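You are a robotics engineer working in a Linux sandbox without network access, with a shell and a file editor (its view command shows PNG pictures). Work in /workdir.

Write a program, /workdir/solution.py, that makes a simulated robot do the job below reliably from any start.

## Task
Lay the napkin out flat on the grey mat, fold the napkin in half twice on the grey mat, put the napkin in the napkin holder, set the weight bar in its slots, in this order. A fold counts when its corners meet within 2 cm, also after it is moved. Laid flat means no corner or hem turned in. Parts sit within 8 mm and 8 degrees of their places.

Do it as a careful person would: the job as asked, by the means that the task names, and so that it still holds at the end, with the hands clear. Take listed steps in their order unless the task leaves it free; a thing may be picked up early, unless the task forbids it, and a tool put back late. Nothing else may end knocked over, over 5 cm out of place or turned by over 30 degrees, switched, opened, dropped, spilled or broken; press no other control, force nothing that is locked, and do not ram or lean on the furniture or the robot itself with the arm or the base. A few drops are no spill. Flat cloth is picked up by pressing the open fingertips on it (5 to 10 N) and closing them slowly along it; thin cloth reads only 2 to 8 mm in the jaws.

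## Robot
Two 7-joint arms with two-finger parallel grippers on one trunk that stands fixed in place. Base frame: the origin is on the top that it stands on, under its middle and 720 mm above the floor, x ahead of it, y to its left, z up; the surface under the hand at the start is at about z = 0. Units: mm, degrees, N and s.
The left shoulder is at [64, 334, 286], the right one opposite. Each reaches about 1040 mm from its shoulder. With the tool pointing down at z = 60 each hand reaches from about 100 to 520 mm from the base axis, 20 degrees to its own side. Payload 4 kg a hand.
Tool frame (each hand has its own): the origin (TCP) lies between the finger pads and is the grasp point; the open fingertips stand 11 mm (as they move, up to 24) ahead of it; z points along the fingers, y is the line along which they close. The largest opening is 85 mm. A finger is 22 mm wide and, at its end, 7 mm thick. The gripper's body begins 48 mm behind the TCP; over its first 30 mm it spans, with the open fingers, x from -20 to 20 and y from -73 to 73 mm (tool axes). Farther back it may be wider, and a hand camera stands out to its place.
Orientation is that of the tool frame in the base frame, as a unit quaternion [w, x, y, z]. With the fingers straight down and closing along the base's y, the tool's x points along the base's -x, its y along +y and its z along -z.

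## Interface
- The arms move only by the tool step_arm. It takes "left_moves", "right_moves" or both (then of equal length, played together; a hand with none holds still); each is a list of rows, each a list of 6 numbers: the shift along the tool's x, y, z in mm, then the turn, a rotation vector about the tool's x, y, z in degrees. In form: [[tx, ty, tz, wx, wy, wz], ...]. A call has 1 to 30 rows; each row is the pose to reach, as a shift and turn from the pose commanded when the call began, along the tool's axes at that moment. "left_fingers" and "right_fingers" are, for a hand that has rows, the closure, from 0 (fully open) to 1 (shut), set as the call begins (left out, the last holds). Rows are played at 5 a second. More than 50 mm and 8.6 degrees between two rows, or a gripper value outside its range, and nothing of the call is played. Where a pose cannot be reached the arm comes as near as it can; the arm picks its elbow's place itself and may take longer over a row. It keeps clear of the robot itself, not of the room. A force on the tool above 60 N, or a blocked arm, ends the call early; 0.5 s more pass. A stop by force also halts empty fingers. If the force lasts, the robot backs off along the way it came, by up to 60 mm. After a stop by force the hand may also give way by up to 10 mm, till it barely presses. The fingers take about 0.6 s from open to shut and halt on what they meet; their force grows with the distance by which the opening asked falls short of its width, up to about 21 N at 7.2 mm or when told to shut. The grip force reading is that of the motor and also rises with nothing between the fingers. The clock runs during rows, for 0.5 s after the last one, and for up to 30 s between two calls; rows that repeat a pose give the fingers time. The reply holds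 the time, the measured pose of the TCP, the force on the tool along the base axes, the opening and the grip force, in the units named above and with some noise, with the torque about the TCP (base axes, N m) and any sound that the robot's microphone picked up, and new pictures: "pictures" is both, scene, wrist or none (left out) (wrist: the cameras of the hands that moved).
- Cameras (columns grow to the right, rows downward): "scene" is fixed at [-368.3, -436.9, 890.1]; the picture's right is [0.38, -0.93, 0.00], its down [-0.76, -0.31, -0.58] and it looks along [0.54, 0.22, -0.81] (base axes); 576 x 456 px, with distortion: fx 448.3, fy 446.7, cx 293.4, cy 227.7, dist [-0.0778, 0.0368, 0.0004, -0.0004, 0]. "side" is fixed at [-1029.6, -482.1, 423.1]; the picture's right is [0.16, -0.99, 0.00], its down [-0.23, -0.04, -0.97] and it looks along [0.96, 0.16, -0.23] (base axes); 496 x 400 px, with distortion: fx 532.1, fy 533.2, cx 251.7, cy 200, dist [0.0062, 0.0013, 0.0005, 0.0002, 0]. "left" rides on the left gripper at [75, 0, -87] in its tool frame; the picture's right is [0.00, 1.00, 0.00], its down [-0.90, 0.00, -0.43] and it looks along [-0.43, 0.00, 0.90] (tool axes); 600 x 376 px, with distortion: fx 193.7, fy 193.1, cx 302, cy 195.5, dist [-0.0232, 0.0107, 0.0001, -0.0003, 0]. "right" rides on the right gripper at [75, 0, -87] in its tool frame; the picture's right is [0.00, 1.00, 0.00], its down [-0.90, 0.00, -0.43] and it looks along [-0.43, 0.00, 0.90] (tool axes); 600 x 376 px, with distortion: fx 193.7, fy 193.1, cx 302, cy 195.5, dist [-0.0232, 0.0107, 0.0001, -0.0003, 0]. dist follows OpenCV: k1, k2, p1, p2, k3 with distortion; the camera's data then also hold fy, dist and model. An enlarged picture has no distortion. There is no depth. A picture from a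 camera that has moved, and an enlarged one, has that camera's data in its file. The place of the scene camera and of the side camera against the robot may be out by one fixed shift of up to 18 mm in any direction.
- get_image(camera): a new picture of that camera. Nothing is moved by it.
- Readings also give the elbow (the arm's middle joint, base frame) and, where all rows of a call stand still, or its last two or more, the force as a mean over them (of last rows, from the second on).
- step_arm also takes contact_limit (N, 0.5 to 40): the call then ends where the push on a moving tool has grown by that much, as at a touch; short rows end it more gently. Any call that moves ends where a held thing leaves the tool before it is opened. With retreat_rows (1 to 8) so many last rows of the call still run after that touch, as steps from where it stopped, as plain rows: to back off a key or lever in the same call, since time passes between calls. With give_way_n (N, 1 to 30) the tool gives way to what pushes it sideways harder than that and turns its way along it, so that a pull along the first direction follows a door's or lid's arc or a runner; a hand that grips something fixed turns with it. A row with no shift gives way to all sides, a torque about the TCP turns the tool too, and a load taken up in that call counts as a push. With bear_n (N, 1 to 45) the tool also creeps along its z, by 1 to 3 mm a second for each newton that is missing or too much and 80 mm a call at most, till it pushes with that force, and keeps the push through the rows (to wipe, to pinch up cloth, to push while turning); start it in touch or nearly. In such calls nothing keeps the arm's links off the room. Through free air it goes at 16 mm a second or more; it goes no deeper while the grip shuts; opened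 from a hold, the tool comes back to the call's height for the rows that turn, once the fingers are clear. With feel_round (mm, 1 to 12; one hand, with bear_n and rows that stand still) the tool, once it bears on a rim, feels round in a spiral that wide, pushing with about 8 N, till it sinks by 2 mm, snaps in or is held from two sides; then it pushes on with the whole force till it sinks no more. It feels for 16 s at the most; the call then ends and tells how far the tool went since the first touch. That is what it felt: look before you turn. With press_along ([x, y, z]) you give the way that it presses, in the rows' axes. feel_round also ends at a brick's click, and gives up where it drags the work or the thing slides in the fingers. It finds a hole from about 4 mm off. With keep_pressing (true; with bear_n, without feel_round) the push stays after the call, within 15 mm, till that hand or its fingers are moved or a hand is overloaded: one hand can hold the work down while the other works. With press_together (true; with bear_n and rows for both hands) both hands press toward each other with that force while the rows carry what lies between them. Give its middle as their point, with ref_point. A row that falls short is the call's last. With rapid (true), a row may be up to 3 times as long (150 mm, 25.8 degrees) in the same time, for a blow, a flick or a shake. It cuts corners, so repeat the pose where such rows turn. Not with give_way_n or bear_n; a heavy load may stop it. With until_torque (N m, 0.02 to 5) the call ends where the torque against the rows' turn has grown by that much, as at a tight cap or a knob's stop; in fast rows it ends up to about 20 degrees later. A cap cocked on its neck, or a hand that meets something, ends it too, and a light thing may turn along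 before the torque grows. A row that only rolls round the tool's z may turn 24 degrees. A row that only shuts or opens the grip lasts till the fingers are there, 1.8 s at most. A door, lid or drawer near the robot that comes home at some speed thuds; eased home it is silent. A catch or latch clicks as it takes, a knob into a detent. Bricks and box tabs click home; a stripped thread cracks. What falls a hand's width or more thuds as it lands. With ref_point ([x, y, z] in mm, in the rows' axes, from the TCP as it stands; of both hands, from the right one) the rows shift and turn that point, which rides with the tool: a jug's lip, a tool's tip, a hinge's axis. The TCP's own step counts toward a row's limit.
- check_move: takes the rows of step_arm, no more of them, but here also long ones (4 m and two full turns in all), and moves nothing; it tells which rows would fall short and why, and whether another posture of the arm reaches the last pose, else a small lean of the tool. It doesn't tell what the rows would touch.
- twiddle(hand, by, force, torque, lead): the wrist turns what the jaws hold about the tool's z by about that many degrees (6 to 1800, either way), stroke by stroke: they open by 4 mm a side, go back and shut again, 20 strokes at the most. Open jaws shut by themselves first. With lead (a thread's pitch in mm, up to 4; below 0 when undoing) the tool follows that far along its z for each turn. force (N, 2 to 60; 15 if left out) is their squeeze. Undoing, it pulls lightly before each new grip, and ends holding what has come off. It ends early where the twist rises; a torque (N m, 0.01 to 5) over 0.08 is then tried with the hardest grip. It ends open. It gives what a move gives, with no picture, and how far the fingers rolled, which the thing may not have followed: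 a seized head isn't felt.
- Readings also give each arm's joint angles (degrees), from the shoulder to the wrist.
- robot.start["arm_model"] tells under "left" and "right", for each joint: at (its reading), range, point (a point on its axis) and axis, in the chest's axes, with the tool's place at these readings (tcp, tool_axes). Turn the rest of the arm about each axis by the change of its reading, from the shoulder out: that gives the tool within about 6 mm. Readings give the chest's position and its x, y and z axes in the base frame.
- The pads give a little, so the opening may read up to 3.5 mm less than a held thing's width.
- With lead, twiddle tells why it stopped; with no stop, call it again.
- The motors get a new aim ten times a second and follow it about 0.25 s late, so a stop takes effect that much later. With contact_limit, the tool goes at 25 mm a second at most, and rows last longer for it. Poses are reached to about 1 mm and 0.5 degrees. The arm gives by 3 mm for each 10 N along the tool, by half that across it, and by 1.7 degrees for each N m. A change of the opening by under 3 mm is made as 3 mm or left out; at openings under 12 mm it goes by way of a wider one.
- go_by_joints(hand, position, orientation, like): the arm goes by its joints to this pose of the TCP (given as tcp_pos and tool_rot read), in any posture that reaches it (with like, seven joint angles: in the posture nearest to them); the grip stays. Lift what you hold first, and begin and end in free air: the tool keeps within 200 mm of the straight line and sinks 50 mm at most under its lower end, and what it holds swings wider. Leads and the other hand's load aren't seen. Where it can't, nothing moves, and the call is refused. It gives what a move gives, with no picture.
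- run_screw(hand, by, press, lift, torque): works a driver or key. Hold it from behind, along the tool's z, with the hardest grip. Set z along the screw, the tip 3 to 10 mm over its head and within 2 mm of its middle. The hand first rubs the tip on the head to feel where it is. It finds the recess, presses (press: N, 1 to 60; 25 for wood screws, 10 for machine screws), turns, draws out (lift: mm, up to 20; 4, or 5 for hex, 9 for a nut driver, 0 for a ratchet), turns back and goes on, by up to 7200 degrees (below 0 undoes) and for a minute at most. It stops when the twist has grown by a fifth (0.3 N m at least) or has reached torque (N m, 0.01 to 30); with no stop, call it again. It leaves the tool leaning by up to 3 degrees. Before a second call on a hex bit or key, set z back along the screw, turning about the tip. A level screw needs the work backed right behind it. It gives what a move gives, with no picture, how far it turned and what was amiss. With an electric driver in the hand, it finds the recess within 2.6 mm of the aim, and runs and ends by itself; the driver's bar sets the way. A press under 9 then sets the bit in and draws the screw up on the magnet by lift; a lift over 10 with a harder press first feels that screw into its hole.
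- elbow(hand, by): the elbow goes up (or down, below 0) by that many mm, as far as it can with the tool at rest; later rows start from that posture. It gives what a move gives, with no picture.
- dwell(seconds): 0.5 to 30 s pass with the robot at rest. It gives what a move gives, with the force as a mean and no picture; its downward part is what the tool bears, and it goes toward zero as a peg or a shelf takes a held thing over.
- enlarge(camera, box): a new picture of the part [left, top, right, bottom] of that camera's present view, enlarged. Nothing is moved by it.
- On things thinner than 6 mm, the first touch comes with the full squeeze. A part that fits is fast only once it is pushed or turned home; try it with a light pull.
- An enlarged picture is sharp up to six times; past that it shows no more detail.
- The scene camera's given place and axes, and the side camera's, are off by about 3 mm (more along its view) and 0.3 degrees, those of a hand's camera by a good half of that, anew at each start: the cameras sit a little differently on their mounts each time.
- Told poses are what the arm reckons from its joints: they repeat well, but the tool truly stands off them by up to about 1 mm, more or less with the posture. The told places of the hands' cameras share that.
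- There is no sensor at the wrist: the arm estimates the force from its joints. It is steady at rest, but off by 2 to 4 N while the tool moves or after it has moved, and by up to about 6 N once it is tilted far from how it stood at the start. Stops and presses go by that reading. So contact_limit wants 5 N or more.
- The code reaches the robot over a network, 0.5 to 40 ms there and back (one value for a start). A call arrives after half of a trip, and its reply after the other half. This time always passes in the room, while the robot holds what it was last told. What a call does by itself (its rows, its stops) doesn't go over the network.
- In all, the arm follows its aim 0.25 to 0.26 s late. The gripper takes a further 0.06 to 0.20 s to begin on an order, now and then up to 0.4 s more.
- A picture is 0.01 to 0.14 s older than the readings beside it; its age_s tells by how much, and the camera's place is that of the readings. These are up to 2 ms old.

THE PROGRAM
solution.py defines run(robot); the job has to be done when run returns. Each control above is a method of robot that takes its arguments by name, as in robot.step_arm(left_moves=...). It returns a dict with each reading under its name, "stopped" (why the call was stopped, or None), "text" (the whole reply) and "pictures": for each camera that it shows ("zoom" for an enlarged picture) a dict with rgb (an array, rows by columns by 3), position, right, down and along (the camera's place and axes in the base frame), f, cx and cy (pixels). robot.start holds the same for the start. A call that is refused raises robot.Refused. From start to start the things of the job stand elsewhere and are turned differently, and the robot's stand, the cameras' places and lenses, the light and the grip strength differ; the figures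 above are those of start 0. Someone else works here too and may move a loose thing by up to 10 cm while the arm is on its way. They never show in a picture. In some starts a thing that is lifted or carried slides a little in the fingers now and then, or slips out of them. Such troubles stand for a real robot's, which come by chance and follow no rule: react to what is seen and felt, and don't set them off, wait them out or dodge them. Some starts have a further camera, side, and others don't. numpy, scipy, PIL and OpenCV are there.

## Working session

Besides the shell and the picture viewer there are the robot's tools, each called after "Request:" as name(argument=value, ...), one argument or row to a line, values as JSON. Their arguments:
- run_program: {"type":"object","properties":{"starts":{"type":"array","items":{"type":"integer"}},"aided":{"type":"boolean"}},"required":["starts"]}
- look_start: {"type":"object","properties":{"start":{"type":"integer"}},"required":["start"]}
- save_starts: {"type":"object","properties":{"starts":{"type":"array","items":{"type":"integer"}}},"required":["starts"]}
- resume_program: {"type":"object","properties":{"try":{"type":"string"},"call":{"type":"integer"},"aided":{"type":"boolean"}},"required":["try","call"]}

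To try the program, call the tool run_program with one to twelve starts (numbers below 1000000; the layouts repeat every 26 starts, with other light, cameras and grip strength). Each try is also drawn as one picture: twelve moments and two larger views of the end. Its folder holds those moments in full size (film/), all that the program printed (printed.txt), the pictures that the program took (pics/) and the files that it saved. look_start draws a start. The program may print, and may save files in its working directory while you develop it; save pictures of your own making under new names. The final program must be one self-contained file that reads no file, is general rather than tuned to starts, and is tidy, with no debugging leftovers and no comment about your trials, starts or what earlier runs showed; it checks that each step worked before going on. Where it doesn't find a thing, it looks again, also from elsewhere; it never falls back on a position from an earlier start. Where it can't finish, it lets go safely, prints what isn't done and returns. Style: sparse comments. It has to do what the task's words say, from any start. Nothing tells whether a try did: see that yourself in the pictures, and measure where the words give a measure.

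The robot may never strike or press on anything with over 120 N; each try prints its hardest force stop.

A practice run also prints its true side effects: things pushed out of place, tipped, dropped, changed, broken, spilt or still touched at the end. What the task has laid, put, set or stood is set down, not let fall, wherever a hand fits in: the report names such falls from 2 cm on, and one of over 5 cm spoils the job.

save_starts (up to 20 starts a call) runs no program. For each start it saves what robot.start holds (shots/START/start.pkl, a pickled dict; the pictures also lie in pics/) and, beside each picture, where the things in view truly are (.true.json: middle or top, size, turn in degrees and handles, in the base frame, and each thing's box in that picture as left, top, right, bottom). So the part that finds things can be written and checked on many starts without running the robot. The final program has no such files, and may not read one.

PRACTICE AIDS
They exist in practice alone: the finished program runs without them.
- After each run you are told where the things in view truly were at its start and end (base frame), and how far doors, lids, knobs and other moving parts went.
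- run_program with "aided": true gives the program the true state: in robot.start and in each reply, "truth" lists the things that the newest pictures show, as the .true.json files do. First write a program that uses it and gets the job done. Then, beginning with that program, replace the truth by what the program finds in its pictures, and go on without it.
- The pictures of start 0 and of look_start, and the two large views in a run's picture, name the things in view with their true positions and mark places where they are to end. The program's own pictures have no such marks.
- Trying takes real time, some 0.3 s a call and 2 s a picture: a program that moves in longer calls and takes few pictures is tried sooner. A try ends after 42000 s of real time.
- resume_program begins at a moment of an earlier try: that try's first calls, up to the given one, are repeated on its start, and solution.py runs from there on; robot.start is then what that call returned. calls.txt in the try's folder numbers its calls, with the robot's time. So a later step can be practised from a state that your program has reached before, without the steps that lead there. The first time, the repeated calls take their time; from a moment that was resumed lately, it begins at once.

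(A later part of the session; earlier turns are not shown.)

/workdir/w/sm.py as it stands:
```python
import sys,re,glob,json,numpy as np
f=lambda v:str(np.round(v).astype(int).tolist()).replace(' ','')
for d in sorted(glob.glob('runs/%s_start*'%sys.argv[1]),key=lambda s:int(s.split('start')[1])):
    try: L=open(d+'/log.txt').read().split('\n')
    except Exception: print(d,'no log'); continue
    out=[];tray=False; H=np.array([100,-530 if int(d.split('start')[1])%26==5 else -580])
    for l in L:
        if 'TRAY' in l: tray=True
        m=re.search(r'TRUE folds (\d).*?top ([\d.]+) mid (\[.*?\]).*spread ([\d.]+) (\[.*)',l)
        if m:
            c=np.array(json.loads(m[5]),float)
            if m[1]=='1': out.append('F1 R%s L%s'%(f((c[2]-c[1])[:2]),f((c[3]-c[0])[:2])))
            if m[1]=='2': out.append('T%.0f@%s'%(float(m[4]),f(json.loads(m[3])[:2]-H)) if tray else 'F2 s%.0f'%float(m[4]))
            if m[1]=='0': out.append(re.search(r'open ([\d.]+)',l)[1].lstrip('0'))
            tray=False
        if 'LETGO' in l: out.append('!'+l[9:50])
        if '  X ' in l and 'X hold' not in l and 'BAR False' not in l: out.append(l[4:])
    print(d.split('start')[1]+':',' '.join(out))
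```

Request:
run_program(
  starts=[177,182,183,184,185,186,187,188,189,190,191,192],
  aided=true,
)

```text
start 177: the program ran to its end; ended at 383 s after 180 calls; force stops 0; side effects: none; picture: runs/216_start177/film.png
truly, at the start (base frame, mm): napkin middle [215.0, -169.0, 11.0], its own corners [[146.0, 22.0, 1.0], [54.0, -237.0, 1.0], [178.0, -331.0, 14.0], [307.0, -50.0, 4.0]], 51% lying open; grey mat top [182.0, -180.0, 0.0], turned -90.0 degrees; napkin holder top [100.0, -580.0, 4.0], turned -90.0 degrees; weight bar middle [275.0, -540.0, 17.0], turned -88.0 degrees; napkin holder middle [100.0, -580.0, 21.0], turned -90.0 degrees
truly, at the end (base frame, mm): napkin middle [100.0, -584.0, 8.0], its own corners [[196.0, -670.0, 5.0], [183.0, -668.0, 11.0], [192.0, -670.0, 12.0], [193.0, -675.0, 5.0]], 26% lying open; grey mat top [182.0, -180.0, 0.0], turned -90.0 degrees; napkin holder top [100.0, -580.0, 4.0], turned -90.0 degrees; weight bar middle [100.0, -579.0, 35.0], turned -90.0 degrees; napkin holder middle [100.0, -580.0, 21.0], turned -90.0 degrees

start 182: the program ran to its end; ended at 366 s after 184 calls; force stops 0; side effects: none; picture: runs/216_start182/film.png
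truly, at the start (base frame, mm): napkin middle [184.0, -89.0, 10.0], its own corners [[99.0, 96.0, 8.0], [20.0, -163.0, 1.0], [156.0, -241.0, 4.0], [326.0, 29.0, 2.0]], 57% lying open; grey mat top [182.0, -180.0, 0.0], turned -90.0 degrees; napkin holder top [100.0, -580.0, 4.0], turned -90.0 degrees; weight bar middle [299.0, -519.0, 17.0], turned -112.0 degrees; napkin holder middle [100.0, -580.0, 21.0], turned -90.0 degrees
truly, at the end (base frame, mm): napkin middle [103.0, -570.0, 9.0], its own corners [[192.0, -659.0, 5.0], [185.0, -660.0, 9.0], [192.0, -662.0, 9.0], [193.0, -664.0, 5.0]], 25% lying open; grey mat top [182.0, -180.0, 0.0], turned -90.0 degrees; napkin holder top [100.0, -580.0, 4.0], turned -90.0 degrees; weight bar middle [101.0, -578.0, 35.0], turned -90.0 degrees; napkin holder middle [100.0, -580.0, 21.0], turned -90.0 degrees

start 183: the program ran to its end; ended at 357 s after 175 calls; force stops 0; side effects: none; picture: runs/216_start183/film.png
truly, at the start (base frame, mm): napkin middle [239.0, -159.0, 11.0], its own corners [[129.0, 10.0, 8.0], [87.0, -256.0, 1.0], [210.0, -273.0, 13.0], [341.0, -21.0, 1.0]], 53% lying open; grey mat top [182.0, -180.0, 0.0], turned -90.0 degrees; napkin holder top [100.0, -580.0, 4.0], turned -90.0 degrees; weight bar middle [267.0, -630.0, 17.0], turned 90.0 degrees; napkin holder middle [100.0, -580.0, 21.0], turned -90.0 degrees
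truly, at the end (base frame, mm): napkin middle [98.0, -589.0, 9.0], its own corners [[178.0, -683.0, 5.0], [178.0, -679.0, 10.0], [194.0, -678.0, 10.0], [183.0, -687.0, 5.0]], 26% lying open; grey mat top [182.0, -180.0, 0.0], turned -90.0 degrees; napkin holder top [100.0, -580.0, 4.0], turned -90.0 degrees; weight bar middle [99.0, -580.0, 35.0], turned 90.0 degrees; napkin holder middle [100.0, -580.0, 21.0], turned -90.0 degrees

start 184: the program ran to its end; ended at 357 s after 167 calls; force stops 0; side effects: none; picture: runs/216_start184/film.png
truly, at the start (base frame, mm): napkin middle [209.0, -63.0, 10.0], its own corners [[65.0, 79.0, 1.0], [72.0, -196.0, 1.0], [211.0, -198.0, 12.0], [352.0, 112.0, 24.0]], 56% lying open; grey mat top [182.0, -180.0, 0.0], turned -90.0 degrees; napkin holder top [100.0, -580.0, 4.0], turned -90.0 degrees; weight bar middle [273.0, -563.0, 17.0], turned -83.0 degrees; napkin holder middle [100.0, -580.0, 21.0], turned -90.0 degrees
truly, at the end (base frame, mm): napkin middle [99.0, -572.0, 8.0], its own corners [[192.0, -663.0, 5.0], [180.0, -656.0, 11.0], [190.0, -659.0, 11.0], [191.0, -667.0, 5.0]], 26% lying open; grey mat top [182.0, -180.0, 0.0], turned -90.0 degrees; napkin holder top [100.0, -580.0, 4.0], turned -90.0 degrees; weight bar middle [100.0, -579.0, 35.0], turned -90.0 degrees; napkin holder middle [100.0, -580.0, 21.0], turned -90.0 degrees

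start 185: the program ran to its end; ended at 362 s after 182 calls; force stops 0; side effects: none; picture: runs/216_start185/film.png
truly, at the start (base frame, mm): napkin middle [221.0, -142.0, 11.0], its own corners [[81.0, -4.0, 1.0], [103.0, -277.0, 1.0], [221.0, -274.0, 2.0], [278.0, 8.0, 2.0]], 53% lying open; napkin holder top [100.0, -580.0, 4.0], turned -90.0 degrees; weight bar middle [293.0, -529.0, 17.0], turned -82.0 degrees; napkin holder middle [100.0, -580.0, 21.0], turned -90.0 degrees
truly, at the end (base frame, mm): napkin middle [96.0, -587.0, 8.0], its own corners [[186.0, -673.0, 5.0], [178.0, -674.0, 10.0], [184.0, -680.0, 10.0], [185.0, -683.0, 5.0]], 26% lying open; grey mat top [182.0, -180.0, 0.0], turned -90.0 degrees; napkin holder top [100.0, -580.0, 4.0], turned -90.0 degrees; weight bar middle [100.0, -579.0, 35.0], turned -90.0 degrees; napkin holder middle [100.0, -580.0, 21.0], turned -90.0 degrees

start 186: the program ran to its end; ended at 356 s after 172 calls; force stops 0; side effects: none; picture: runs/216_start186/film.png
truly, at the start (base frame, mm): napkin middle [215.0, -120.0, 10.0], its own corners [[74.0, 35.0, 1.0], [73.0, -244.0, 1.0], [212.0, -250.0, 13.0], [299.0, 17.0, 2.0]], 57% lying open; grey mat top [182.0, -180.0, 0.0], turned -90.0 degrees; napkin holder top [100.0, -580.0, 4.0], turned -90.0 degrees; weight bar middle [283.0, -641.0, 17.0], turned 79.0 degrees; napkin holder middle [100.0, -580.0, 21.0], turned -90.0 degrees
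truly, at the end (base frame, mm): napkin middle [106.0, -583.0, 8.0], its own corners [[198.0, -668.0, 5.0], [192.0, -668.0, 9.0], [204.0, -666.0, 9.0], [203.0, -669.0, 6.0]], 26% lying open; grey mat top [182.0, -180.0, 0.0], turned -90.0 degrees; napkin holder top [100.0, -580.0, 4.0], turned -90.0 degrees; weight bar middle [100.0, -581.0, 35.0], turned 90.0 degrees; napkin holder middle [100.0, -580.0, 21.0], turned -90.0 degrees

start 187: the program ran to its end; ended at 362 s after 177 calls; force stops 0; side effects: none; picture: runs/216_start187/film.png
truly, at the start (base frame, mm): napkin middle [235.0, -65.0, 12.0], its own corners [[85.0, 71.0, 14.0], [97.0, -201.0, 1.0], [256.0, -192.0, 2.0], [367.0, 108.0, 3.0]], 56% lying open; grey mat top [182.0, -130.0, 0.0], turned -90.0 degrees; napkin holder top [100.0, -530.0, 4.0], turned -90.0 degrees; weight bar middle [296.0, -474.0, 17.0], turned -77.0 degrees
truly, at the end (base frame, mm): napkin middle [94.0, -530.0, 8.0], its own corners [[190.0, -614.0, 5.0], [178.0, -613.0, 12.0], [189.0, -614.0, 13.0], [192.0, -620.0, 5.0]], 26% lying open; grey mat top [182.0, -130.0, 0.0], turned -90.0 degrees; napkin holder top [100.0, -530.0, 4.0], turned -90.0 degrees; weight bar middle [101.0, -528.0, 35.0], turned -90.0 degrees; napkin holder middle [100.0, -530.0, 21.0], turned -90.0 degrees

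start 188: the program ran to its end; ended at 377 s after 189 calls; force stops 0; side effects: none; picture: runs/216_start188/film.png
truly, at the start (base frame, mm): napkin middle [223.0, -140.0, 10.0], its own corners [[77.0, 4.0, 1.0], [87.0, -268.0, 1.0], [228.0, -286.0, 1.0], [293.0, 24.0, 1.0]], 55% lying open; grey mat top [182.0, -180.0, 0.0], turned -90.0 degrees; napkin holder top [100.0, -580.0, 4.0], turned -90.0 degrees; weight bar middle [298.0, -495.0, 17.0], turned -94.0 degrees; napkin holder middle [100.0, -580.0, 21.0], turned -90.0 degrees
truly, at the end (base frame, mm): napkin middle [94.0, -575.0, 8.0], its own corners [[177.0, -667.0, 5.0], [174.0, -669.0, 9.0], [182.0, -671.0, 9.0], [179.0, -677.0, 5.0]], 27% lying open; grey mat top [182.0, -180.0, 0.0], turned -90.0 degrees; napkin holder top [100.0, -580.0, 4.0], turned -90.0 degrees; weight bar middle [100.0, -582.0, 35.0], turned -90.0 degrees; napkin holder middle [100.0, -580.0, 21.0], turned -90.0 degrees

start 189: the program ran to its end; ended at 377 s after 185 calls; force stops 0; side effects: none; picture: runs/216_start189/film.png
truly, at the start (base frame, mm): napkin middle [267.0, -108.0, 11.0], its own corners [[80.0, -24.0, 1.0], [197.0, -272.0, 1.0], [341.0, -230.0, 4.0], [317.0, 104.0, 4.0]], 58% lying open; grey mat top [182.0, -180.0, 0.0], turned -90.0 degrees; napkin holder top [100.0, -580.0, 4.0], turned -90.0 degrees; weight bar middle [271.0, -450.0, 17.0], turned -79.0 degrees
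truly, at the end (base frame, mm): napkin middle [98.0, -579.0, 8.0], its own corners [[191.0, -666.0, 5.0], [182.0, -664.0, 10.0], [191.0, -665.0, 10.0], [191.0, -673.0, 5.0]], 26% lying open; grey mat top [182.0, -180.0, 0.0], turned -90.0 degrees; napkin holder top [100.0, -580.0, 4.0], turned -90.0 degrees; weight bar middle [101.0, -579.0, 35.0], turned -90.0 degrees; napkin holder middle [100.0, -580.0, 21.0], turned -90.0 degrees

start 190: the program ran to its end; ended at 375 s after 189 calls; force stops 0; side effects: none; picture: runs/216_start190/film.png
truly, at the start (base frame, mm): napkin middle [208.0, -118.0, 11.0], its own corners [[108.0, 52.0, 1.0], [57.0, -217.0, 1.0], [187.0, -249.0, 6.0], [298.0, 14.0, 1.0]], 52% lying open; grey mat top [182.0, -180.0, 0.0], turned -90.0 degrees; napkin holder top [100.0, -580.0, 4.0], turned -90.0 degrees; weight bar middle [275.0, -477.0, 17.0], turned -91.0 degrees; napkin holder middle [100.0, -580.0, 21.0], turned -90.0 degrees
truly, at the end (base frame, mm): napkin middle [106.0, -576.0, 8.0], its own corners [[197.0, -663.0, 5.0], [193.0, -663.0, 10.0], [204.0, -661.0, 9.0], [205.0, -662.0, 5.0]], 26% lying open; grey mat top [182.0, -180.0, 0.0], turned -90.0 degrees; napkin holder top [100.0, -580.0, 4.0], turned -90.0 degrees; weight bar middle [100.0, -580.0, 35.0], turned -90.0 degrees; napkin holder middle [100.0, -580.0, 21.0], turned -90.0 degrees

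start 191: the program ran to its end; ended at 350 s after 168 calls; force stops 0; side effects: none; picture: runs/216_start191/film.png
truly, at the start (base frame, mm): napkin middle [263.0, -126.0, 12.0], its own corners [[169.0, 49.0, 1.0], [106.0, -214.0, 1.0], [229.0, -245.0, 19.0], [394.0, 11.0, 32.0]], 51% lying open; grey mat top [182.0, -180.0, 0.0], turned -90.0 degrees; napkin holder top [100.0, -580.0, 4.0], turned -90.0 degrees; weight bar middle [274.0, -534.0, 17.0], turned -89.0 degrees; napkin holder middle [100.0, -580.0, 21.0], turned -90.0 degrees
truly, at the end (base frame, mm): napkin middle [96.0, -587.0, 9.0], its own corners [[188.0, -670.0, 5.0], [184.0, -670.0, 12.0], [193.0, -669.0, 12.0], [195.0, -674.0, 5.0]], 26% lying open; grey mat top [182.0, -180.0, 0.0], turned -90.0 degrees; napkin holder top [100.0, -580.0, 4.0], turned -90.0 degrees; weight bar middle [100.0, -580.0, 35.0], turned -90.0 degrees; napkin holder middle [100.0, -580.0, 21.0], turned -90.0 degrees

start 192: the program ran to its end; ended at 383 s after 186 calls; force stops 0; side effects: none; picture: runs/216_start192/film.png
truly, at the start (base frame, mm): napkin middle [213.0, -107.0, 10.0], its own corners [[58.0, 20.0, 1.0], [100.0, -248.0, 1.0], [217.0, -226.0, 25.0], [264.0, 46.0, 2.0]], 54% lying open; grey mat top [182.0, -180.0, 0.0], turned -90.0 degrees; napkin holder top [100.0, -580.0, 4.0], turned -90.0 degrees; weight bar middle [275.0, -670.0, 17.0], turned 80.0 degrees; napkin holder middle [100.0, -580.0, 21.0], turned -90.0 degrees
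truly, at the end (base frame, mm): napkin middle [97.0, -577.0, 8.0], its own corners [[187.0, -667.0, 5.0], [177.0, -665.0, 10.0], [186.0, -669.0, 10.0], [190.0, -672.0, 5.0]], 26% lying open; grey mat top [182.0, -180.0, 0.0], turned -90.0 degrees; napkin holder top [100.0, -580.0, 4.0], turned -90.0 degrees; weight bar middle [100.0, -581.0, 35.0], turned 90.0 degrees; napkin holder middle [100.0, -580.0, 21.0], turned -90.0 degrees
```

```bash
cd /workdir; python3 w/sm.py 216 | sed 's/!the fingers are empty/!e/g; s/!the weight bar is not in the fingers/!b/g' | cut -c1-500
```

```text
177: .51 .51 draw .7 near 1.0 .97 .98 F1 R[9,9] L[5,3] F2 s10 drift 6.0/3.4 aside -7.7/-4.7 steer -7 T28@[-3,-4] T14@[0,-4] !e BAR True [100.0,-579.0,35.0] -90.0 0
182: .57 .57 draw .84 near 1.0 .97 .98 F1 R[10,9] L[3,4] F2 s9 drift 3.0/2.1 aside -2.3/2.1 steer 7 T24@[-3,10] T10@[3,10] !e BAR True [101.0,-578.0,35.0] -90.0 0
183: .53 .53 draw .79 near 1.0 .98 .98 F1 R[10,6] L[-4,5] F2 s10 drift 5.1/1.0 aside -12.9/-7.1 steer 0 T26@[-9,-8] T18@[-2,-9] BAR True [99.0,-580.0,35.0] 90.0 0
184: .56 .56 draw .72 near 1.0 .99 .98 F1 R[7,3] L[3,3] F2 s11 drift 2.1/0.1 aside -2.2/0.5 steer 7 T26@[-5,8] T17@[-2,8] BAR True [100.0,-579.0,35.0] -90.0 0
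185: .53 .53 draw .76 near 1.0 .99 .99 F1 R[9,4] L[8,0] F2 s12 drift 5.7/5.0 aside -11.9/-3.9 steer -7 T37@[-9,-7] T15@[-5,-7] T12@[-4,-7] BAR True [100.0,-579.0,35.0] -90.0 0
186: .57 .57 draw .82 near 1.0 .96 .96 F1 R[7,6] L[1,2] F2 s8 drift 6.7/4.3 aside -5.7/-1.7 steer -7 T23@[1,-3] T12@[6,-3] BAR True [100.0,-581.0,35.0] 90.0 0
187: .56 .56 draw .76 near 1.0 .97 .97 F1 R[9,6] L[5,3] F2 s11 drift 5.0/2.5 aside 2.8/0.3 steer 0 T32@[-9,0] T17@[-6,0] BAR True [101.0,-528.0,35.0] -90.0 0
188: .55 !b .55 .55 draw .8 near 1.0 .97 .98 F1 R[7,6] L[10,2] F2 s14 drift 5.8/5.4 aside -11.2/-2.5 steer 7 T22@[-8,5] T10@[-6,5] BAR True [100.0,-582.0,35.0] -90.0 0
189: .58 !b .58 .58 draw .88 near 1.0 .98 .99 F1 R[10,8] L[5,2] F2 s13 drift 3.5/2.9 aside -7.9/0.9 steer 0 T28@[-6,2] T14@[-2,1] BAR True [101.0,-579.0,35.0] -90.0 0
190: .52 !b .52 .52 draw .77 near 1.0 .97 .99 F1 R[9,10] L[1,4] F2 s10 drift 3.0/1.3 aside -3.0/0.1 steer 0 T28@[-1,4] T13@[6,4] BAR True [100.0,-580.0,35.0] -90.0 0
191: .51 .51 draw .76 near 1.0 .98 .99 F1 R[8,6] L[4,5] F2 s10 drift -2.7/-6.9 aside 4.2/2.7 steer -7 T20@[-6,-7] T14@[-4,-7] BAR True [100.0,-580.0,35.0] -90.0 0
192: .54 !e .54 .54 draw .69 near 1.0 .98 .98 F1 R[11,7] L[4,7] F2 s12 drift 2.1/-1.5 aside -2.5/-0.1 steer 7 T34@[-7,3] T15@[-3,3] BAR True [100.0,-581.0,35.0] 90.0 0
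```

```bash
cd /workdir && cat mk.sh && wc -l src/*.py && cat src/d_job.py
```

```text
cd /workdir
if [ -n "$1" ]; then cat src/*.py w/dev.py > solution.py; [ -f "$1" ] && cat "$1" >> solution.py; else
python3 - <<'PY'
import glob,re
s=''.join(open(f).read() for f in sorted(glob.glob('src/*.py')))
s=re.sub(r" *self\.note\(.*\)\n","",s).replace("    def note(self, tag):\n        pass\n\n","")
open('solution.py','w').write(s)
PY
fi
python3 -m py_compile solution.py && wc -l solution.py
  193 src/a_core.py
  325 src/b_see.py
  110 src/c_hands.py
  627 src/d_job.py
 1255 total
def trailing(way, start, back):
    """Poses along a way for a hand that draws the napkin: it turns as the napkin does and leans ahead of it."""
    axle, last = start + AXLE * back, start
    for p in way:
        for q in np.linspace(last, p[:2], 20):
            back = unit(axle - q)
            axle = q + AXLE * back
        last = p[:2]
        lean = Rotation.from_rotvec(25 * at(-left_of(back), 0), degrees=True).as_matrix()
        yield p, lean @ reachable('right', last - 140 * back, heading(back) + 90)


class Job:
    def __init__(self, robot):
        self.robot = robot
        self.hands = Hands(robot)
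        self.cloth = self.plan = self.mat = self.holder = self.bar = None
        self.stripes = {}
        self.folds = self.rounds = self.lack = self.seatings = 0
        self.parked = self.stowed = self.tidied = self.done = False
        self.from_far = self.drawn = self.creased = False

    # Looking

    def look(self, place, R=slanted(), **options):
        self.hands.move({'right': [camera_pose(place, R)]}, pictures='wrist', **options)
        return self.hands.picture('right')

    def clear_hands(self):
        """Raises both hands and takes the right one aside, into a posture from which it turns either way."""
        hands = self.hands
        hands.shift({hand: (0, 0, max(130 - hands.tip(hand)[2], 0)) for hand in HANDS}, opening=OPENING)
        if np.linalg.norm(hands.tip('left') - hands.tip('right')) < 260:
            hands.shift({'right': (50, -200, 60)})
        hands.swing('right', ((420, -520, 250), tool(90)), [-28, 20, 0, 90, 0, 70, -70])

    def survey(self):
        """Looks down on the napkin."""
        hands = self.hands
        self.clear_hands()
        hands.swing('left', camera_pose((380, -60, 520), tool(90, 270, 12)), [40, 15, 0, 70, 0, 90, 50])
        picture = self.robot.enlarge(camera='left', box=[110, 0, 490, 238])['pictures']['zoom']
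        if self.mat is None:
            self.mat = locate(picture, MAT, 0, (60, -330), (320, -30), range(-6, 7, 2))[1]
        self.plan = Plan(picture, (-40, -440), (720, 240), 2.0)
        self.cloth = Cloth(self.plan, largest(self.plan.cloth()))
        return self.cloth

    def find_holder(self):
        low, high = (-20, -760), (330, -420)
        for place in ((170, -570, 400), (120, -640, 450), (240, -520, 450)):
            score, centre, yaw = locate(self.look(place, opening=0), HOLDER, RIM, low, high, range(-20, 21, 2))
            if score > 0.3:
                picture = self.look(at(centre, 300))
                _, centre, yaw = locate(picture, HOLDER, RIM, centre - 12, centre + 12, [yaw])
                self.holder = between_posts(picture, centre, yaw), yaw
                return
        raise Failed('the napkin holder was not found')

    # Laying flat

    def draw_out(self):
        """Drags the far side away from the robot, which brings the near hem within reach and straightens it."""
        cloth, ends = self.cloth, {}
        for hand, side in zip(HANDS, (1, -1)):
            end = cloth.outline[np.argmax(cloth.outline @ (0.6 * cloth.far + 0.8 * side * left_of(cloth.far)))]
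            ends[hand] = cloth.inside(end, 20)
        half = min(np.linalg.norm(ends['left'] - ends['right']) + 40, SIDE - 50) / 2
        goals = {hand: ((620, -30 + side * half), tool(0)) for hand, side in zip(HANDS, (1, -1))}
        if ends['left'][1] - ends['right'][1] < 175:
            del ends['left'], goals['left']
        self.hands.drag({hand: (p, reachable(hand, p, 0, free=True)) for hand, p in ends.items()}, goals)

    def take_corners(self, edge, guesses):
        """At each corner one finger pins the cloth while the other pushes the hem up. Gives the hem's length."""
        hands, corners = self.hands, dict(guesses)

        def aim(lacking, attempt):
            bite, inset, tilt = BITE + 1 + attempt, INSET + 1.5 * attempt, 2 + 0.4 * attempt
            goals, ahead = {}, 3 - bite / 2
            hands.hover(edge.goals({hand: corners[hand] for hand in lacking}, ahead), bite + 6)
            for hand in lacking:
                corners[hand], *hems = hands.corner(hand, corners[hand], edge.out + edge.sides[hand])
                across = min(hems, key=lambda hem: abs(hem @ edge.out))
                turn = np.clip(heading((-across @ edge.sides[hand], across @ edge.out)), -15, 15)
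                turn *= np.sign(left_of(edge.out) @ edge.sides[hand])
                out = direction(heading(edge.out) + turn)
                goals[hand] = (corners[hand] + ahead * out + inset * direction(heading(-edge.sides[hand]) + turn),
                               tool(edge.yaws[hand] + turn, heading(-out), tilt))
            return goals, bite + 6
        hands.gather(HANDS, aim)
        span = np.linalg.norm(hands.tip('left') - hands.tip('right'))
        hands.carry({hand: [(hands.tip(hand) + at(-10 * edge.out, 40), tool(edge.yaws[hand]))] for hand in HANDS}, pace=20)
        if min(map(hands.width, HANDS)) < FIRM:
            raise Failed('a corner slips in the fingers')
        return span + 2 * INSET

    def outer_corner(self, hand, edge, guess, level=1.5):
        """The corner of all layers together."""
        plan, outward = self.hands.plan(hand, guess, level), unit(edge.out + edge.sides[hand])
        points = plan.xy[plan.cloth() & (np.linalg.norm(plan.xy - guess, axis=-1) < 60)]
        if len(points) < 200:
            raise Unclear('a corner of the napkin is not where it was expected')
        return points[points @ outward > (points @ outward).max() - 1.5].mean(0) + 2 * outward

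    def pinch_fold(self, hand, guess, inward, yaw, level):
        """Takes a fold from above, one finger outside it."""
        hands, bite, opening = self.hands, 22, 31
        plan = hands.plan(hand, guess, level)
        grip = plan.edge(plan.cloth(), guess + 15 * inward, -inward) + (bite - opening / 2) * inward
        hands.move({hand: [(at(grip, 35), tool(yaw))]}, opening=opening)
        hands.pinch({hand: (grip, tool(yaw, heading(inward), 3))}, opening)
        hands.check_grip([hand])
        return grip

    def take_short_hem(self, edge):
        """Gets both ends of the strip's right hem between the pads. The hands raise it for one another."""
        hands, onward, far = self.hands, -edge.out, edge.sides['right']
        _, crease, corner, _ = self.cloth.square
        yaw = heading(onward)
        R = tool(yaw + 90, yaw, 47)

        def ramp(p, z, opening):
            return at(p, z + 6) + opening / 2 * R[:, 1] * np.sign(R[2, 1]), R
        ready = ramp(crease + 75 * far - 70 * onward, 30, 64)
        hands.move({'left': [((330, -100, 120), tool(90))], 'right': [((420, -400, 150), tool(135))]}, opening=70)
        hands.move({'left': [(at(crease + 70 * onward + 6 * far, HOVER), tool(yaw))], 'right': [ready]},
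                   pictures='wrist', opening=64)
        grip = self.pinch_fold('left', crease + 50 * onward, far, yaw, 5.0)
        middle = grip + 57 * far + ((crease - grip) @ onward + DEPTH) * onward
        for attempt in range(3):
            start, lifted = middle - (32 + 2 * attempt) * far, at(grip + 3 * far, 55 + 6 * attempt)
            hands.carry({'left': [(at(grip, 30), tool(yaw)), (lifted, tool(yaw, yaw + 180, 18))]}, pace=15)
            hands.move({'right': [ramp(start - 52 * onward, 3, 64)]}, pace=25)
            hands.move({'right': [ramp(start - 7 * onward, 3, 64)]}, pace=15)
            hands.move({'right': [ramp(middle, 2, 44)], 'left': [(at(grip, 28), tool(yaw, yaw + 180, 10))]},
                       opening={'left': 0, 'right': 44}, pace=15)
            hands.move({'right': [ramp(middle, 3, 24)], 'left': [(at(grip - 4 * far, 12), tool(yaw))]},
                       opening={'left': 0, 'right': 24})
            hands.move({'right': [ramp(middle, 3, 0)]}, opening=0)
            if hands.width('right') > DOUBLE or attempt == 2:
                break
            hands.move({'right': [ramp(middle, 3, 14), ramp(middle - 60 * onward, 3, 14), ready]}, opening=14, pace=12)
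            hands.stay(['right'], 1, opening=64)
        hands.stay(['left'], 1, opening=40)
        hands.check_grip(['right'])

        post = middle - 49 * far + 32 * onward
        upright = tool(yaw - 90, yaw - 90, 8)
        hands.move({'left': [(at(grip, 70), tool(yaw)), (at(post + 40 * onward - 18 * far, 125), upright)]}, opening=64)
        hands.carry({'right': [(at(middle + 35 * onward, 60), tool(yaw + 90, yaw + 108, 22))]}, pace=20)
        hands.move({'left': [(at(post + 14 * onward - 28 * far, 92), upright), (at(post, 73), upright)]}, pace=25)
        self.note('around')
        hands.stay(['left'], 1, opening=0)
        hands.check_grip(['left'])
        self.note('taken')
        hands.carry({'left': [(at(post - 30 * onward - 10 * far, 18), tool(yaw - 90, yaw, 12))],
                     'right': [ramp(middle, 6, 0)]}, pace=15)
        hands.move({'right': [ramp(middle, 3, 14)]}, opening=14, pictures='wrist')
        end = edge.place('right', self.outer_corner('right', edge, corner, 3.0), -DEPTH, GRIP - 5)
        hands.move({'right': [ramp(end, 2, 14)]}, pace=12)
        hands.move({'right': [ramp(end, 3, 0)]}, opening=0)
        self.note('held')
        hands.check_grip(HANDS)
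        if hands.width('right') < min(hands.width('left') - 0.25, DOUBLE):
            raise Failed('the right hand holds only one layer')

    def note(self, tag):
        pass

    def pinch_side(self, far):
        """Takes the uppermost layer at both ends of a side, whatever its shape. Gives the hands' yaws."""
        hands, yaws = self.hands, {'left': 270, 'right': 90}
        ends = self.cloth.ends(far)

        def aim(lacking, attempt):
            places = {hand: self.cloth.inside(ends[hand], 26 + 5 * attempt) for hand in lacking}
            goals = {hand: (p, reachable(hand, p, yaws[hand])) for hand, p in places.items()}
            hands.hover(goals, 40 + 5 * attempt)
            return goals, 40 + 5 * attempt
        hands.move({'left': [((450, 120, 200), tool(180))]})
        hands.gather(HANDS, aim)
        return yaws

    def shake_out(self):
        """Hangs the napkin by one side and lays it down again. What hung lowest are true corners, to be taken next."""
        hands, cloth, far = self.hands, self.cloth, self.from_far
        yaws, span = dict.fromkeys(HANDS, 90), SIDE + 2 - 2 * INSET
        self.from_far, self.creased = not far, self.creased or far
        if not far and cloth.lengths[0] > 250 and abs(cloth.far[1]) < 0.4:
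            out = -unit(left_of(cloth.square[1] - cloth.square[0]))
            edge = Edge(out, -left_of(out), dict.fromkeys(HANDS, heading(-out) + 90))
            with suppress(Unclear):
                self.take_corners(edge, dict(zip(HANDS, cloth.square[:2])))
        if not any(map(hands.holds, HANDS)):
            yaws = self.pinch_side(far)
        turn, origin = (0, np.array([0, -45])) if far else (ASKEW, np.array([17, -94]))
        edge = Edge(direction(turn), direction(turn + 90), {hand: yaw + turn for hand, yaw in yaws.items()})

        def route(span, *stations):
            hem = {hand: origin + side * (span / 2 + INSET) for hand, side in edge.sides.items()}
            return edge.route(hem, *stations)
        start = (hands.tip('left')[0] + hands.tip('right')[0]) / 2
        held = np.clip(np.linalg.norm(hands.tip('left') - hands.tip('right')), 120, span)
        hands.carry(route(held, (max(start - 60, 330), 190, 0), (270, 400, 15)) if far else
                    route(held, (min(start + 80, 560), 170, 0), (570, 400, -15)), pace=35)
        span = hands.stretch(span)
        hands.carry(route(span, (285, 330, 12), (350, 305, 0), (475, 160, -10), (590, 55, -18), (645, 39, -18)) if far else
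                    route(span, (555, 330, -12), (490, 305, 0), (365, 160, 15), (240, 50, 27), (182, 39, 27)), pace=30)
        hands.stay(HANDS, 1, opening=50)
        hands.shift({hand: (-30 if far else 30, 0, 60) for hand in HANDS})

    def lay_flat(self):
        """Hanging undoes what is turned over; drawing to and fro unrolls what is turned under."""
        cloth = self.cloth
        self.rounds += self.from_far
        if self.from_far and cloth.measures(SIDE, SIDE, 70, 0.8) and abs(cloth.far[1]) < 0.3 and self.rounds % 3:
            self.from_far = False
            self.slide_home()
        elif min(p[0] for p in cloth.ends(self.from_far).values()) < (290 if self.from_far else 230) and not self.drawn:
            self.drawn = True
            self.draw_out()
        else:
            self.drawn = False
            self.shake_out()

    def slide_home(self):
        """Draws the open napkin onto the mat, as near to the robot's feet as it fits."""
        cloth = self.cloth
        far = direction(ASKEW - 1)
        near_right = (FOOT + 3) * far + (BASES['right'] @ left_of(far) + FOOT + 1) * left_of(far)
        targets = {'left': near_right + SIDE * left_of(far), 'right': near_right}
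        tools = {'left': tool(0, 180, 25), 'right': tool(0, 222, 34)}
        starts, ends = {}, {}
        for hand, corner, side in (('left', 0, -1), ('right', 1, 1)):
            starts[hand] = cloth.square[corner] + 40 * cloth.far + 32 * side * left_of(cloth.far), tools[hand]
            ends[hand] = targets[hand] + 40 * far + 32 * side * left_of(far), tools[hand]
        self.hands.drag(starts, ends, pace=15)

    # Folding

    def skew(self):
        """Stretches one diagonal, so that the first fold falls with its upper layer a little to the left."""
        hands, corners = self.hands, self.cloth.square
        excess = np.linalg.norm(corners[0] - corners[2]) - np.linalg.norm(corners[1] - corners[3])
        way = unit(corners[3] - corners[1])
        post, start = corners[1] + 22 * way, corners[3] - 22 * way
        pin = post, reachable('right', post, 0, free=True)
        hands.drag({'left': (start, tool(45)), 'right': pin},
                   {'left': (start + np.clip(20 + 0.64 * excess, 0, 30) * way, tool(45)), 'right': pin}, pace=4)

    def first_fold(self):
        """Hangs the napkin by its far corners, lays the near half down turned over and the far half on top of it."""
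        hands, cloth = self.hands, self.cloth
        self.from_far = True
        for hand, corner, inward in (('left', 3, -left_of(cloth.far)), ('right', 2, left_of(cloth.far))):
            hem = self.plan.edge(self.plan.cloth(), cloth.square[corner] + 30 * (inward - cloth.far), -inward)
            self.stripes[hand] = self.plan.first_stripe(hem, inward)
< truncated lines 275-362 >
...in so far behind the hand, and the angle by which it lies off the hand's line."""
        tip, R = self.hands.pose('right')
        back = -unit(R[:2, 1])
        plan = self.hands.plan('right', tip[:2] + distance * back, level, 150)
        offsets = plan.xy[largest(plan.cloth())] - tip[:2]
        band = offsets[np.abs(offsets @ back - distance) < 15] @ left_of(back)
        aside = np.percentile(band, (2, 98)).mean() if len(band) > 100 and abs(np.ptp(band) - SIDE / 2) < 35 else 0.0
        return tip[:2] + distance * back + aside * left_of(back), heading((distance, aside))

    def put_away(self):
        """Takes the napkin by the middle of its last fold and trails it round to the holder and over its rim."""
        hands, cloth, bite, opening = self.hands, self.cloth, 39, 51
        self.find_holder()
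        centre, yaw = self.holder
        inward = left_of(cloth.far)
        hands.move({'right': [((380, -400, 200), tool(90))]})
        hands.hover({'right': (cloth.centre - 80 * inward, tool(heading(inward) + 90))}, opening, 110)
        plan = Plan(hands.picture('right'), cloth.centre - 170, cloth.centre + 170, 10.0, 1.0)
        grip = plan.edge(largest(plan.cloth()), cloth.centre, -inward, 10) + (bite - opening / 2) * inward
        hands.pinch({'right': (grip, tool(heading(inward) + 90, heading(inward), 10))}, opening)
        hands.check_grip(['right'])

        def stations(course, *places):
            goal = centre - 78 * direction(yaw) + 2 * direction(yaw + 90)
            return [at(goal + x * direction(course) + y * direction(course + 90), z) for x, y, z in places]
        way = [at(grip - 8 * inward, 22), at(grip - 45 * inward, 32)]
        way += stations(yaw, (355, 300, 32), (375, 200, 32), (375, -70, 32))
        hands.carry({'right': list(trailing(way, grip, inward))}, pace=30, pictures='wrist')
        swing = [(375 - AXLE * direction(angle)[0], -AXLE * direction(angle)[1], 32) for angle in (90, 67, 45, 22, 0)]
        course = yaw - np.clip(self.tail(140, 6.0)[1], -7, 7)
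        rest = stations(course, *swing, (215, 0, 80), (135, 0, 85), (95, 0, 45), (50, 0, 36), (0, 0, 27))
        *poses, (last, R) = list(trailing(way + rest, grip, inward))[len(way):]
        hands.carry({'right': poses}, pace=30, pictures='wrist')
        aside = (self.tail(90, 12.0)[0] - centre) @ direction(yaw + 90)
        hands.carry({'right': [(last + at(steer(self, aside) * direction(yaw + 90), 0), R)]}, pace=30)
        hands.stay(['right'], 1, opening=38)
        self.stowed, self.lack = True, 30
        hands.rise(['right'], 110)
        hands.shift({'right': (60, -100, 40)})

    def napkin_in_holder(self):
        centre, yaw = self.holder
        self.plan = Plan(self.look(at(centre + [115, -20], 300), opening=0), centre - 170, centre + 170, 8.0, 1.0)
        offsets = (self.plan.xy - centre) @ np.array([direction(yaw), direction(yaw + 90)]).T
        return Cloth(self.plan, self.plan.pile() & (np.abs(offsets) < 113).all(-1))

    def tidy(self):
        """Evens the napkin's corners again where carrying has drawn the top layer back."""
        cloth = self.napkin_in_holder()
        corner, far, inward = cloth.square[2], cloth.far, left_of(cloth.far)
        force, gap = 4.5, np.inf
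        for attempt in range(6):
            # The stripes repeat; the length from the hems to the fold tells roughly how much the top layer lacks.
            length = (corner - self.plan.edge(cloth.mask, corner + 50 * inward, -far)) @ far
            guess = corner - np.clip((2 * length - SIDE + self.lack) / 2, 10, 45) * far + 3 * inward
            upper = self.upper_corner(self.plan, guess, inward, -far, 'right')
            short, narrow = (0, 0) if upper is None else np.maximum(((corner - upper) @ far, (upper - corner) @ inward), 0)
            before, gap, self.lack = gap, np.hypot(short, narrow), max(short - 14, 10)
            if gap < 14.5 or attempt == 5:
                break
            force += gap > before - 2
            start = upper - 45 * far + 12 * inward
            end = start + np.clip(short - 2, 0, 28) * far - max(narrow - 5, 0) * inward
            R = reachable('right', start, heading(far) + 90)
            self.hands.drag({'right': (start, R)}, {'right': (end, R)}, 5, force, 8.0)
            cloth = self.napkin_in_holder()
        if gap > 24 or not cloth.measures(SIDE / 2, SIDE / 2, 45, 0.75):
            self.fetch()
            raise Failed('the napkin has come undone in the holder')
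        self.tidied = True

    def fetch(self):
        """Draws the napkin out of the holder again."""
        hands, grip = self.hands, self.holder[0] + [55, 0]
        goal = {'right': (grip, reachable('right', grip, 90))}
        hands.hover(goal, 51)
        hands.pinch(goal, 51, 8.0)
        hands.carry({'right': [(at(grip, 120), goal['right'][1]), (at(grip + [280, 0], 140), tool(90))]}, pace=25)
        self.stowed, self.folds = False, 0

    # The weight bar

    def find_bar(self):
        """Its middle, its heading and the height of its foot: on the table, or else on the holder."""
        for shape, place in product((BAR, FALLEN_BAR), ((430, -470, 400), (480, -330, 420), (330, -560, 450))):
            picture = self.look(place, slanted(90), opening=0)
            score, centre, along = locate(picture, shape, shape.height, (170, -770), (715, -250), range(0, shape.period, 3))
            if self.stowed and (score < 0.55 or np.abs(centre - self.holder[0]).max() < 110):
                found = self.bar_on_holder(centre if score > 0.55 else self.holder[0])
                if found is not None:
                    return *found, RIM
            elif score > 0.55:
                return centre, along, 0.0
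        raise Unclear('the weight bar was not found')

    def bar_on_holder(self, near):
        """The place of its knob and the bar's heading, or None."""
        centre, yaw = self.holder
        picture = self.look(at(near + [45, 0], 300), opening=0)
        low, high = np.maximum(near - 85, centre - 112), np.minimum(near + 85, centre + 112)
        score, knob, _ = locate(picture, KNOB, RIM + 32, low, high, [0])
        if score < 0.25:
            return None
        return knob, locate(picture, BAR, RIM + 10, knob - 20, knob + 20, yaw + np.arange(45, 136, 3))[2]

    def sight_bar(self, centre, yaw, reach, shape=BAR):
        """How well and where the hand's newest picture shows the bar near a place, and the heading across it."""
        headings = [yaw + turn + side for turn in range(76, 105, 2) for side in range(0, shape.period, 180)]
        score, centre, along = locate(self.hands.picture('right'), shape, shape.height, centre - reach, centre + reach, headings)
        return score, centre, along - 90

    def right_bar(self, centre, across, yaw):
        """Stands a bar that lies on its side on its feet again."""
        hands = self.hands
        knob, yaw = centre - 19 * direction(across), wrap(across, yaw - 90)
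        R = slanted(yaw) if direction(across) @ direction(yaw) < 0 else reachable('right', knob, yaw)
        rolled = Rotation.from_rotvec(55 * at(direction(across + 90), 0), degrees=True).as_matrix() @ R
        place = ROOM + 130 * rolled[:2, 2]

        def route(*stations):
            return {'right': [(at(p, z) + 5 * R[:, 2], R) for p, z, R in stations]}
        hands.move(route((knob, 55, R)), opening=50)
        hands.move(route((knob, 13, R)), pace=8, contact_limit=7.0)
        hands.stay(['right'], 1, opening=0)
        self.check_bar()
        hands.carry(route((knob, 32, R), (place, 32, rolled), (place, 28, rolled)), pace=20)
        hands.stay(['right'], 1, opening=50)

    def take_bar(self, centre, along, level):
        """Grips the knob, closing along the bar. Gives the bar's place, the hand's yaw and the height of the bar's foot."""
        hands = self.hands
        yaw = wrap(along - 90, 110 if centre[0] > 500 else -25 if centre[0] > 400 else -90)
        if level == 0:
            hands.move({'right': [on_knob(centre + 20 * direction(yaw), yaw, 65)]}, opening=50, pictures='wrist')
            fallen, *lying = self.sight_bar(centre, yaw, 30, FALLEN_BAR)
            upright, centre, yaw = self.sight_bar(centre, yaw, 40)
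            if fallen > max(upright, 0.4) + 0.3:
                self.right_bar(*lying, yaw)
                raise Failed('the weight bar had fallen over')
            if upright < 0.4:
                raise Unclear('the weight bar is not where it was expected')
        hands.move({'right': [on_knob(centre, yaw, 2 * level + 30)]}, opening=50)
        if not hands.move({'right': [on_knob(centre, yaw, 0)]}, pace=8, contact_limit=7.0):
            hands.shift({'right': (0, 0, 4)})
        hands.stay(['right'], 1, opening=0, pictures='wrist')
        self.check_bar()
        return centre, yaw, level

    def check_bar(self):
        if not 17 < self.hands.width('right') < 28:
            raise Failed('the weight bar is not in the fingers')

    def carry_bar(self, *stations, pace=28):
        self.hands.carry({'right': [on_knob(*station) for station in stations]}, pace=pace)
        self.check_bar()

    def lower_bar(self, place, yaw, height):
        """Goes down till the bar meets something; gives the height reached."""
        self.hands.move({'right': [on_knob(place, yaw, height)]}, pace=5, contact_limit=7.0)
        return self.hands.tip('right')[2] - on_knob(place, yaw, 0)[0][2]

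    def release_bar(self, place, yaw):
        self.check_bar()
        self.hands.stay(['right'], 1, opening=50)
        self.hands.move({'right': [on_knob(place, yaw, 110)]})

    def shift_bar(self, centre, yaw, level, place, aim):
        """Carries the gripped bar low over the table and lays it down; it is turned where there is room."""
        height, turning = POSTS + 16 if level else 18, np.array([ROOM[0], place[1]])
        turn = [(turning, (yaw + aim) / 2, 18), (turning, aim, 18)] if abs(yaw - aim) > 45 else []
        over = [(centre + [170, 0], yaw, height)] if level else []
        self.carry_bar((centre, yaw, height), *over, *turn, (place, aim, 18))
        self.lower_bar(place, aim, -4)
        self.release_bar(place, aim)

    def park_bar(self):
        """Moves the bar to where neither the leaning hand nor the trailing napkin meets it."""
        centre, along, level = self.find_bar()
        if centre[0] - BAR.size * abs(direction(along)[0]) < PARK[0] - 50:
            self.shift_bar(*self.take_bar(centre, along, level), PARK, 180)
        self.parked = True

    def set_bar(self):
        """The bar is laid before the holder and gripped afresh there, for it may turn in the fingers on a long way."""
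        self.clear_hands()
        self.find_holder()
        slots, aim = self.holder
        across, stage = direction(aim), slots + 200 * direction(aim) - 25 * direction(aim + 90)
        centre, yaw, level = self.take_bar(*self.find_bar())
        if level or np.linalg.norm(centre - stage) > 40 or abs(yaw - aim) > 20:
            self.shift_bar(centre, yaw, level, stage, aim)
            self.tidied = level == 0
            return
        score, seen, seen_yaw = self.sight_bar(centre, yaw, 8)
        if score > 0.4:
            slots, aim = slots + ((centre - seen) @ across - 0.7) * across, aim + yaw - seen_yaw
        self.carry_bar((centre, yaw, 18), (slots + 160 * across, aim, RIM + 18),
                       (slots + 70 * across, aim, POSTS + 16), (slots, aim, POSTS + 16))
        for ahead, aside in ((0, 0), (3, 0), (-3, 0), (0, 3), (0, -3)):
            place = slots + ahead * across + aside * left_of(across)
            self.carry_bar((place, aim, POSTS + 12))
            if self.lower_bar(place, aim, RIM - 6) < RIM + 5:
                self.release_bar(place, aim)
                return self.check_seat()
            self.hands.rise(['right'], on_knob(place, aim, POSTS + 12)[0][2])
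        self.shift_bar(slots, aim, RIM, stage, aim)

    def check_seat(self):
        """The knob has to stand over the middle; a bar that does not show well is seated again, twice at most."""
        centre, yaw = self.holder
        found = self.bar_on_holder(centre)
        shown = locate(self.hands.picture('right'), BAR, RIM + 10, centre - 4, centre + 4, yaw + np.arange(88, 93))[0] > 0.38
        self.seatings += 1
        if found is None or np.linalg.norm(found[0] - centre) > 8 or not (shown or self.seatings > 2):
            raise Failed('the weight bar is not in its slots')
        self.done = True

    # The order of things

    def spread(self, hand):
        """Lays out at length what hangs from one hand."""
        hands = self.hands
        other, side = ('right', 1) if hand == 'left' else ('left', -1)
        hands.stay([other], 1, opening=40)
        hands.move({other: [((450, -90 - 300 * side, 300), hands.pose(other)[1])]})
        tip, R = hands.pose(hand)
        way = (340, -60 + 60 * side, max(tip[2], 140)), (470, -40 + 90 * side, 130), (620, -30 + 140 * side, 45)
        hands.move({hand: [(p, tool(heading(-R[:, 0]))) for p in way]}, pace=30)
        self.from_far = True

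    def let_go(self):
        """Sets down what is still held and takes the hands up."""
        hands = self.hands
        holding = [hand for hand in HANDS if hands.holds(hand)]
        if len(holding) == 1 and self.folds == 0 and hands.tip(holding[0])[2] > 90 and hands.width(holding[0]) < 10:
            self.spread(holding[0])
        if holding:
            hands.rise(holding, 30, contact_limit=8.0)
            hands.stay(holding, 1, opening=50)
        self.clear_hands()

    def next_step(self):
        if self.stowed:
            return self.set_bar() if self.tidied else self.tidy()
        cloth = self.survey()
        if not self.parked:
            self.park_bar()
        elif self.folds == 2 and cloth.packet():
            self.put_away()
        elif self.folds == 1 and cloth.strip():
            self.second_fold()
        elif not cloth.flat():
            self.folds = 0
            self.lay_flat()
        elif cloth.centre[0] > 280:
            self.skew()
            self.survey()
            self.slide_home()
        else:
            self.first_fold()

    def undone(self):
        steps = (('lay the napkin flat and fold it', self.folds > 0), ('fold it again', self.folds > 1),
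                 ('put it in the holder', self.tidied), ('set the weight bar in its slots', self.done))
        return [step for step, done in steps if not done]


def run(robot):
    job, troubles = Job(robot), Counter()
    for _ in range(70):
        try:
            job.next_step()
        except (Failed, robot.Refused) as trouble:
            troubles[str(trouble)] += 1
            with suppress(Failed, robot.Refused):
                job.let_go()
        if job.done:
            return
        if max(troubles.values(), default=0) > 12:
            break
    print('Not done:', '; '.join(job.undone()))
    print('Troubles:', '; '.join(troubles))
```

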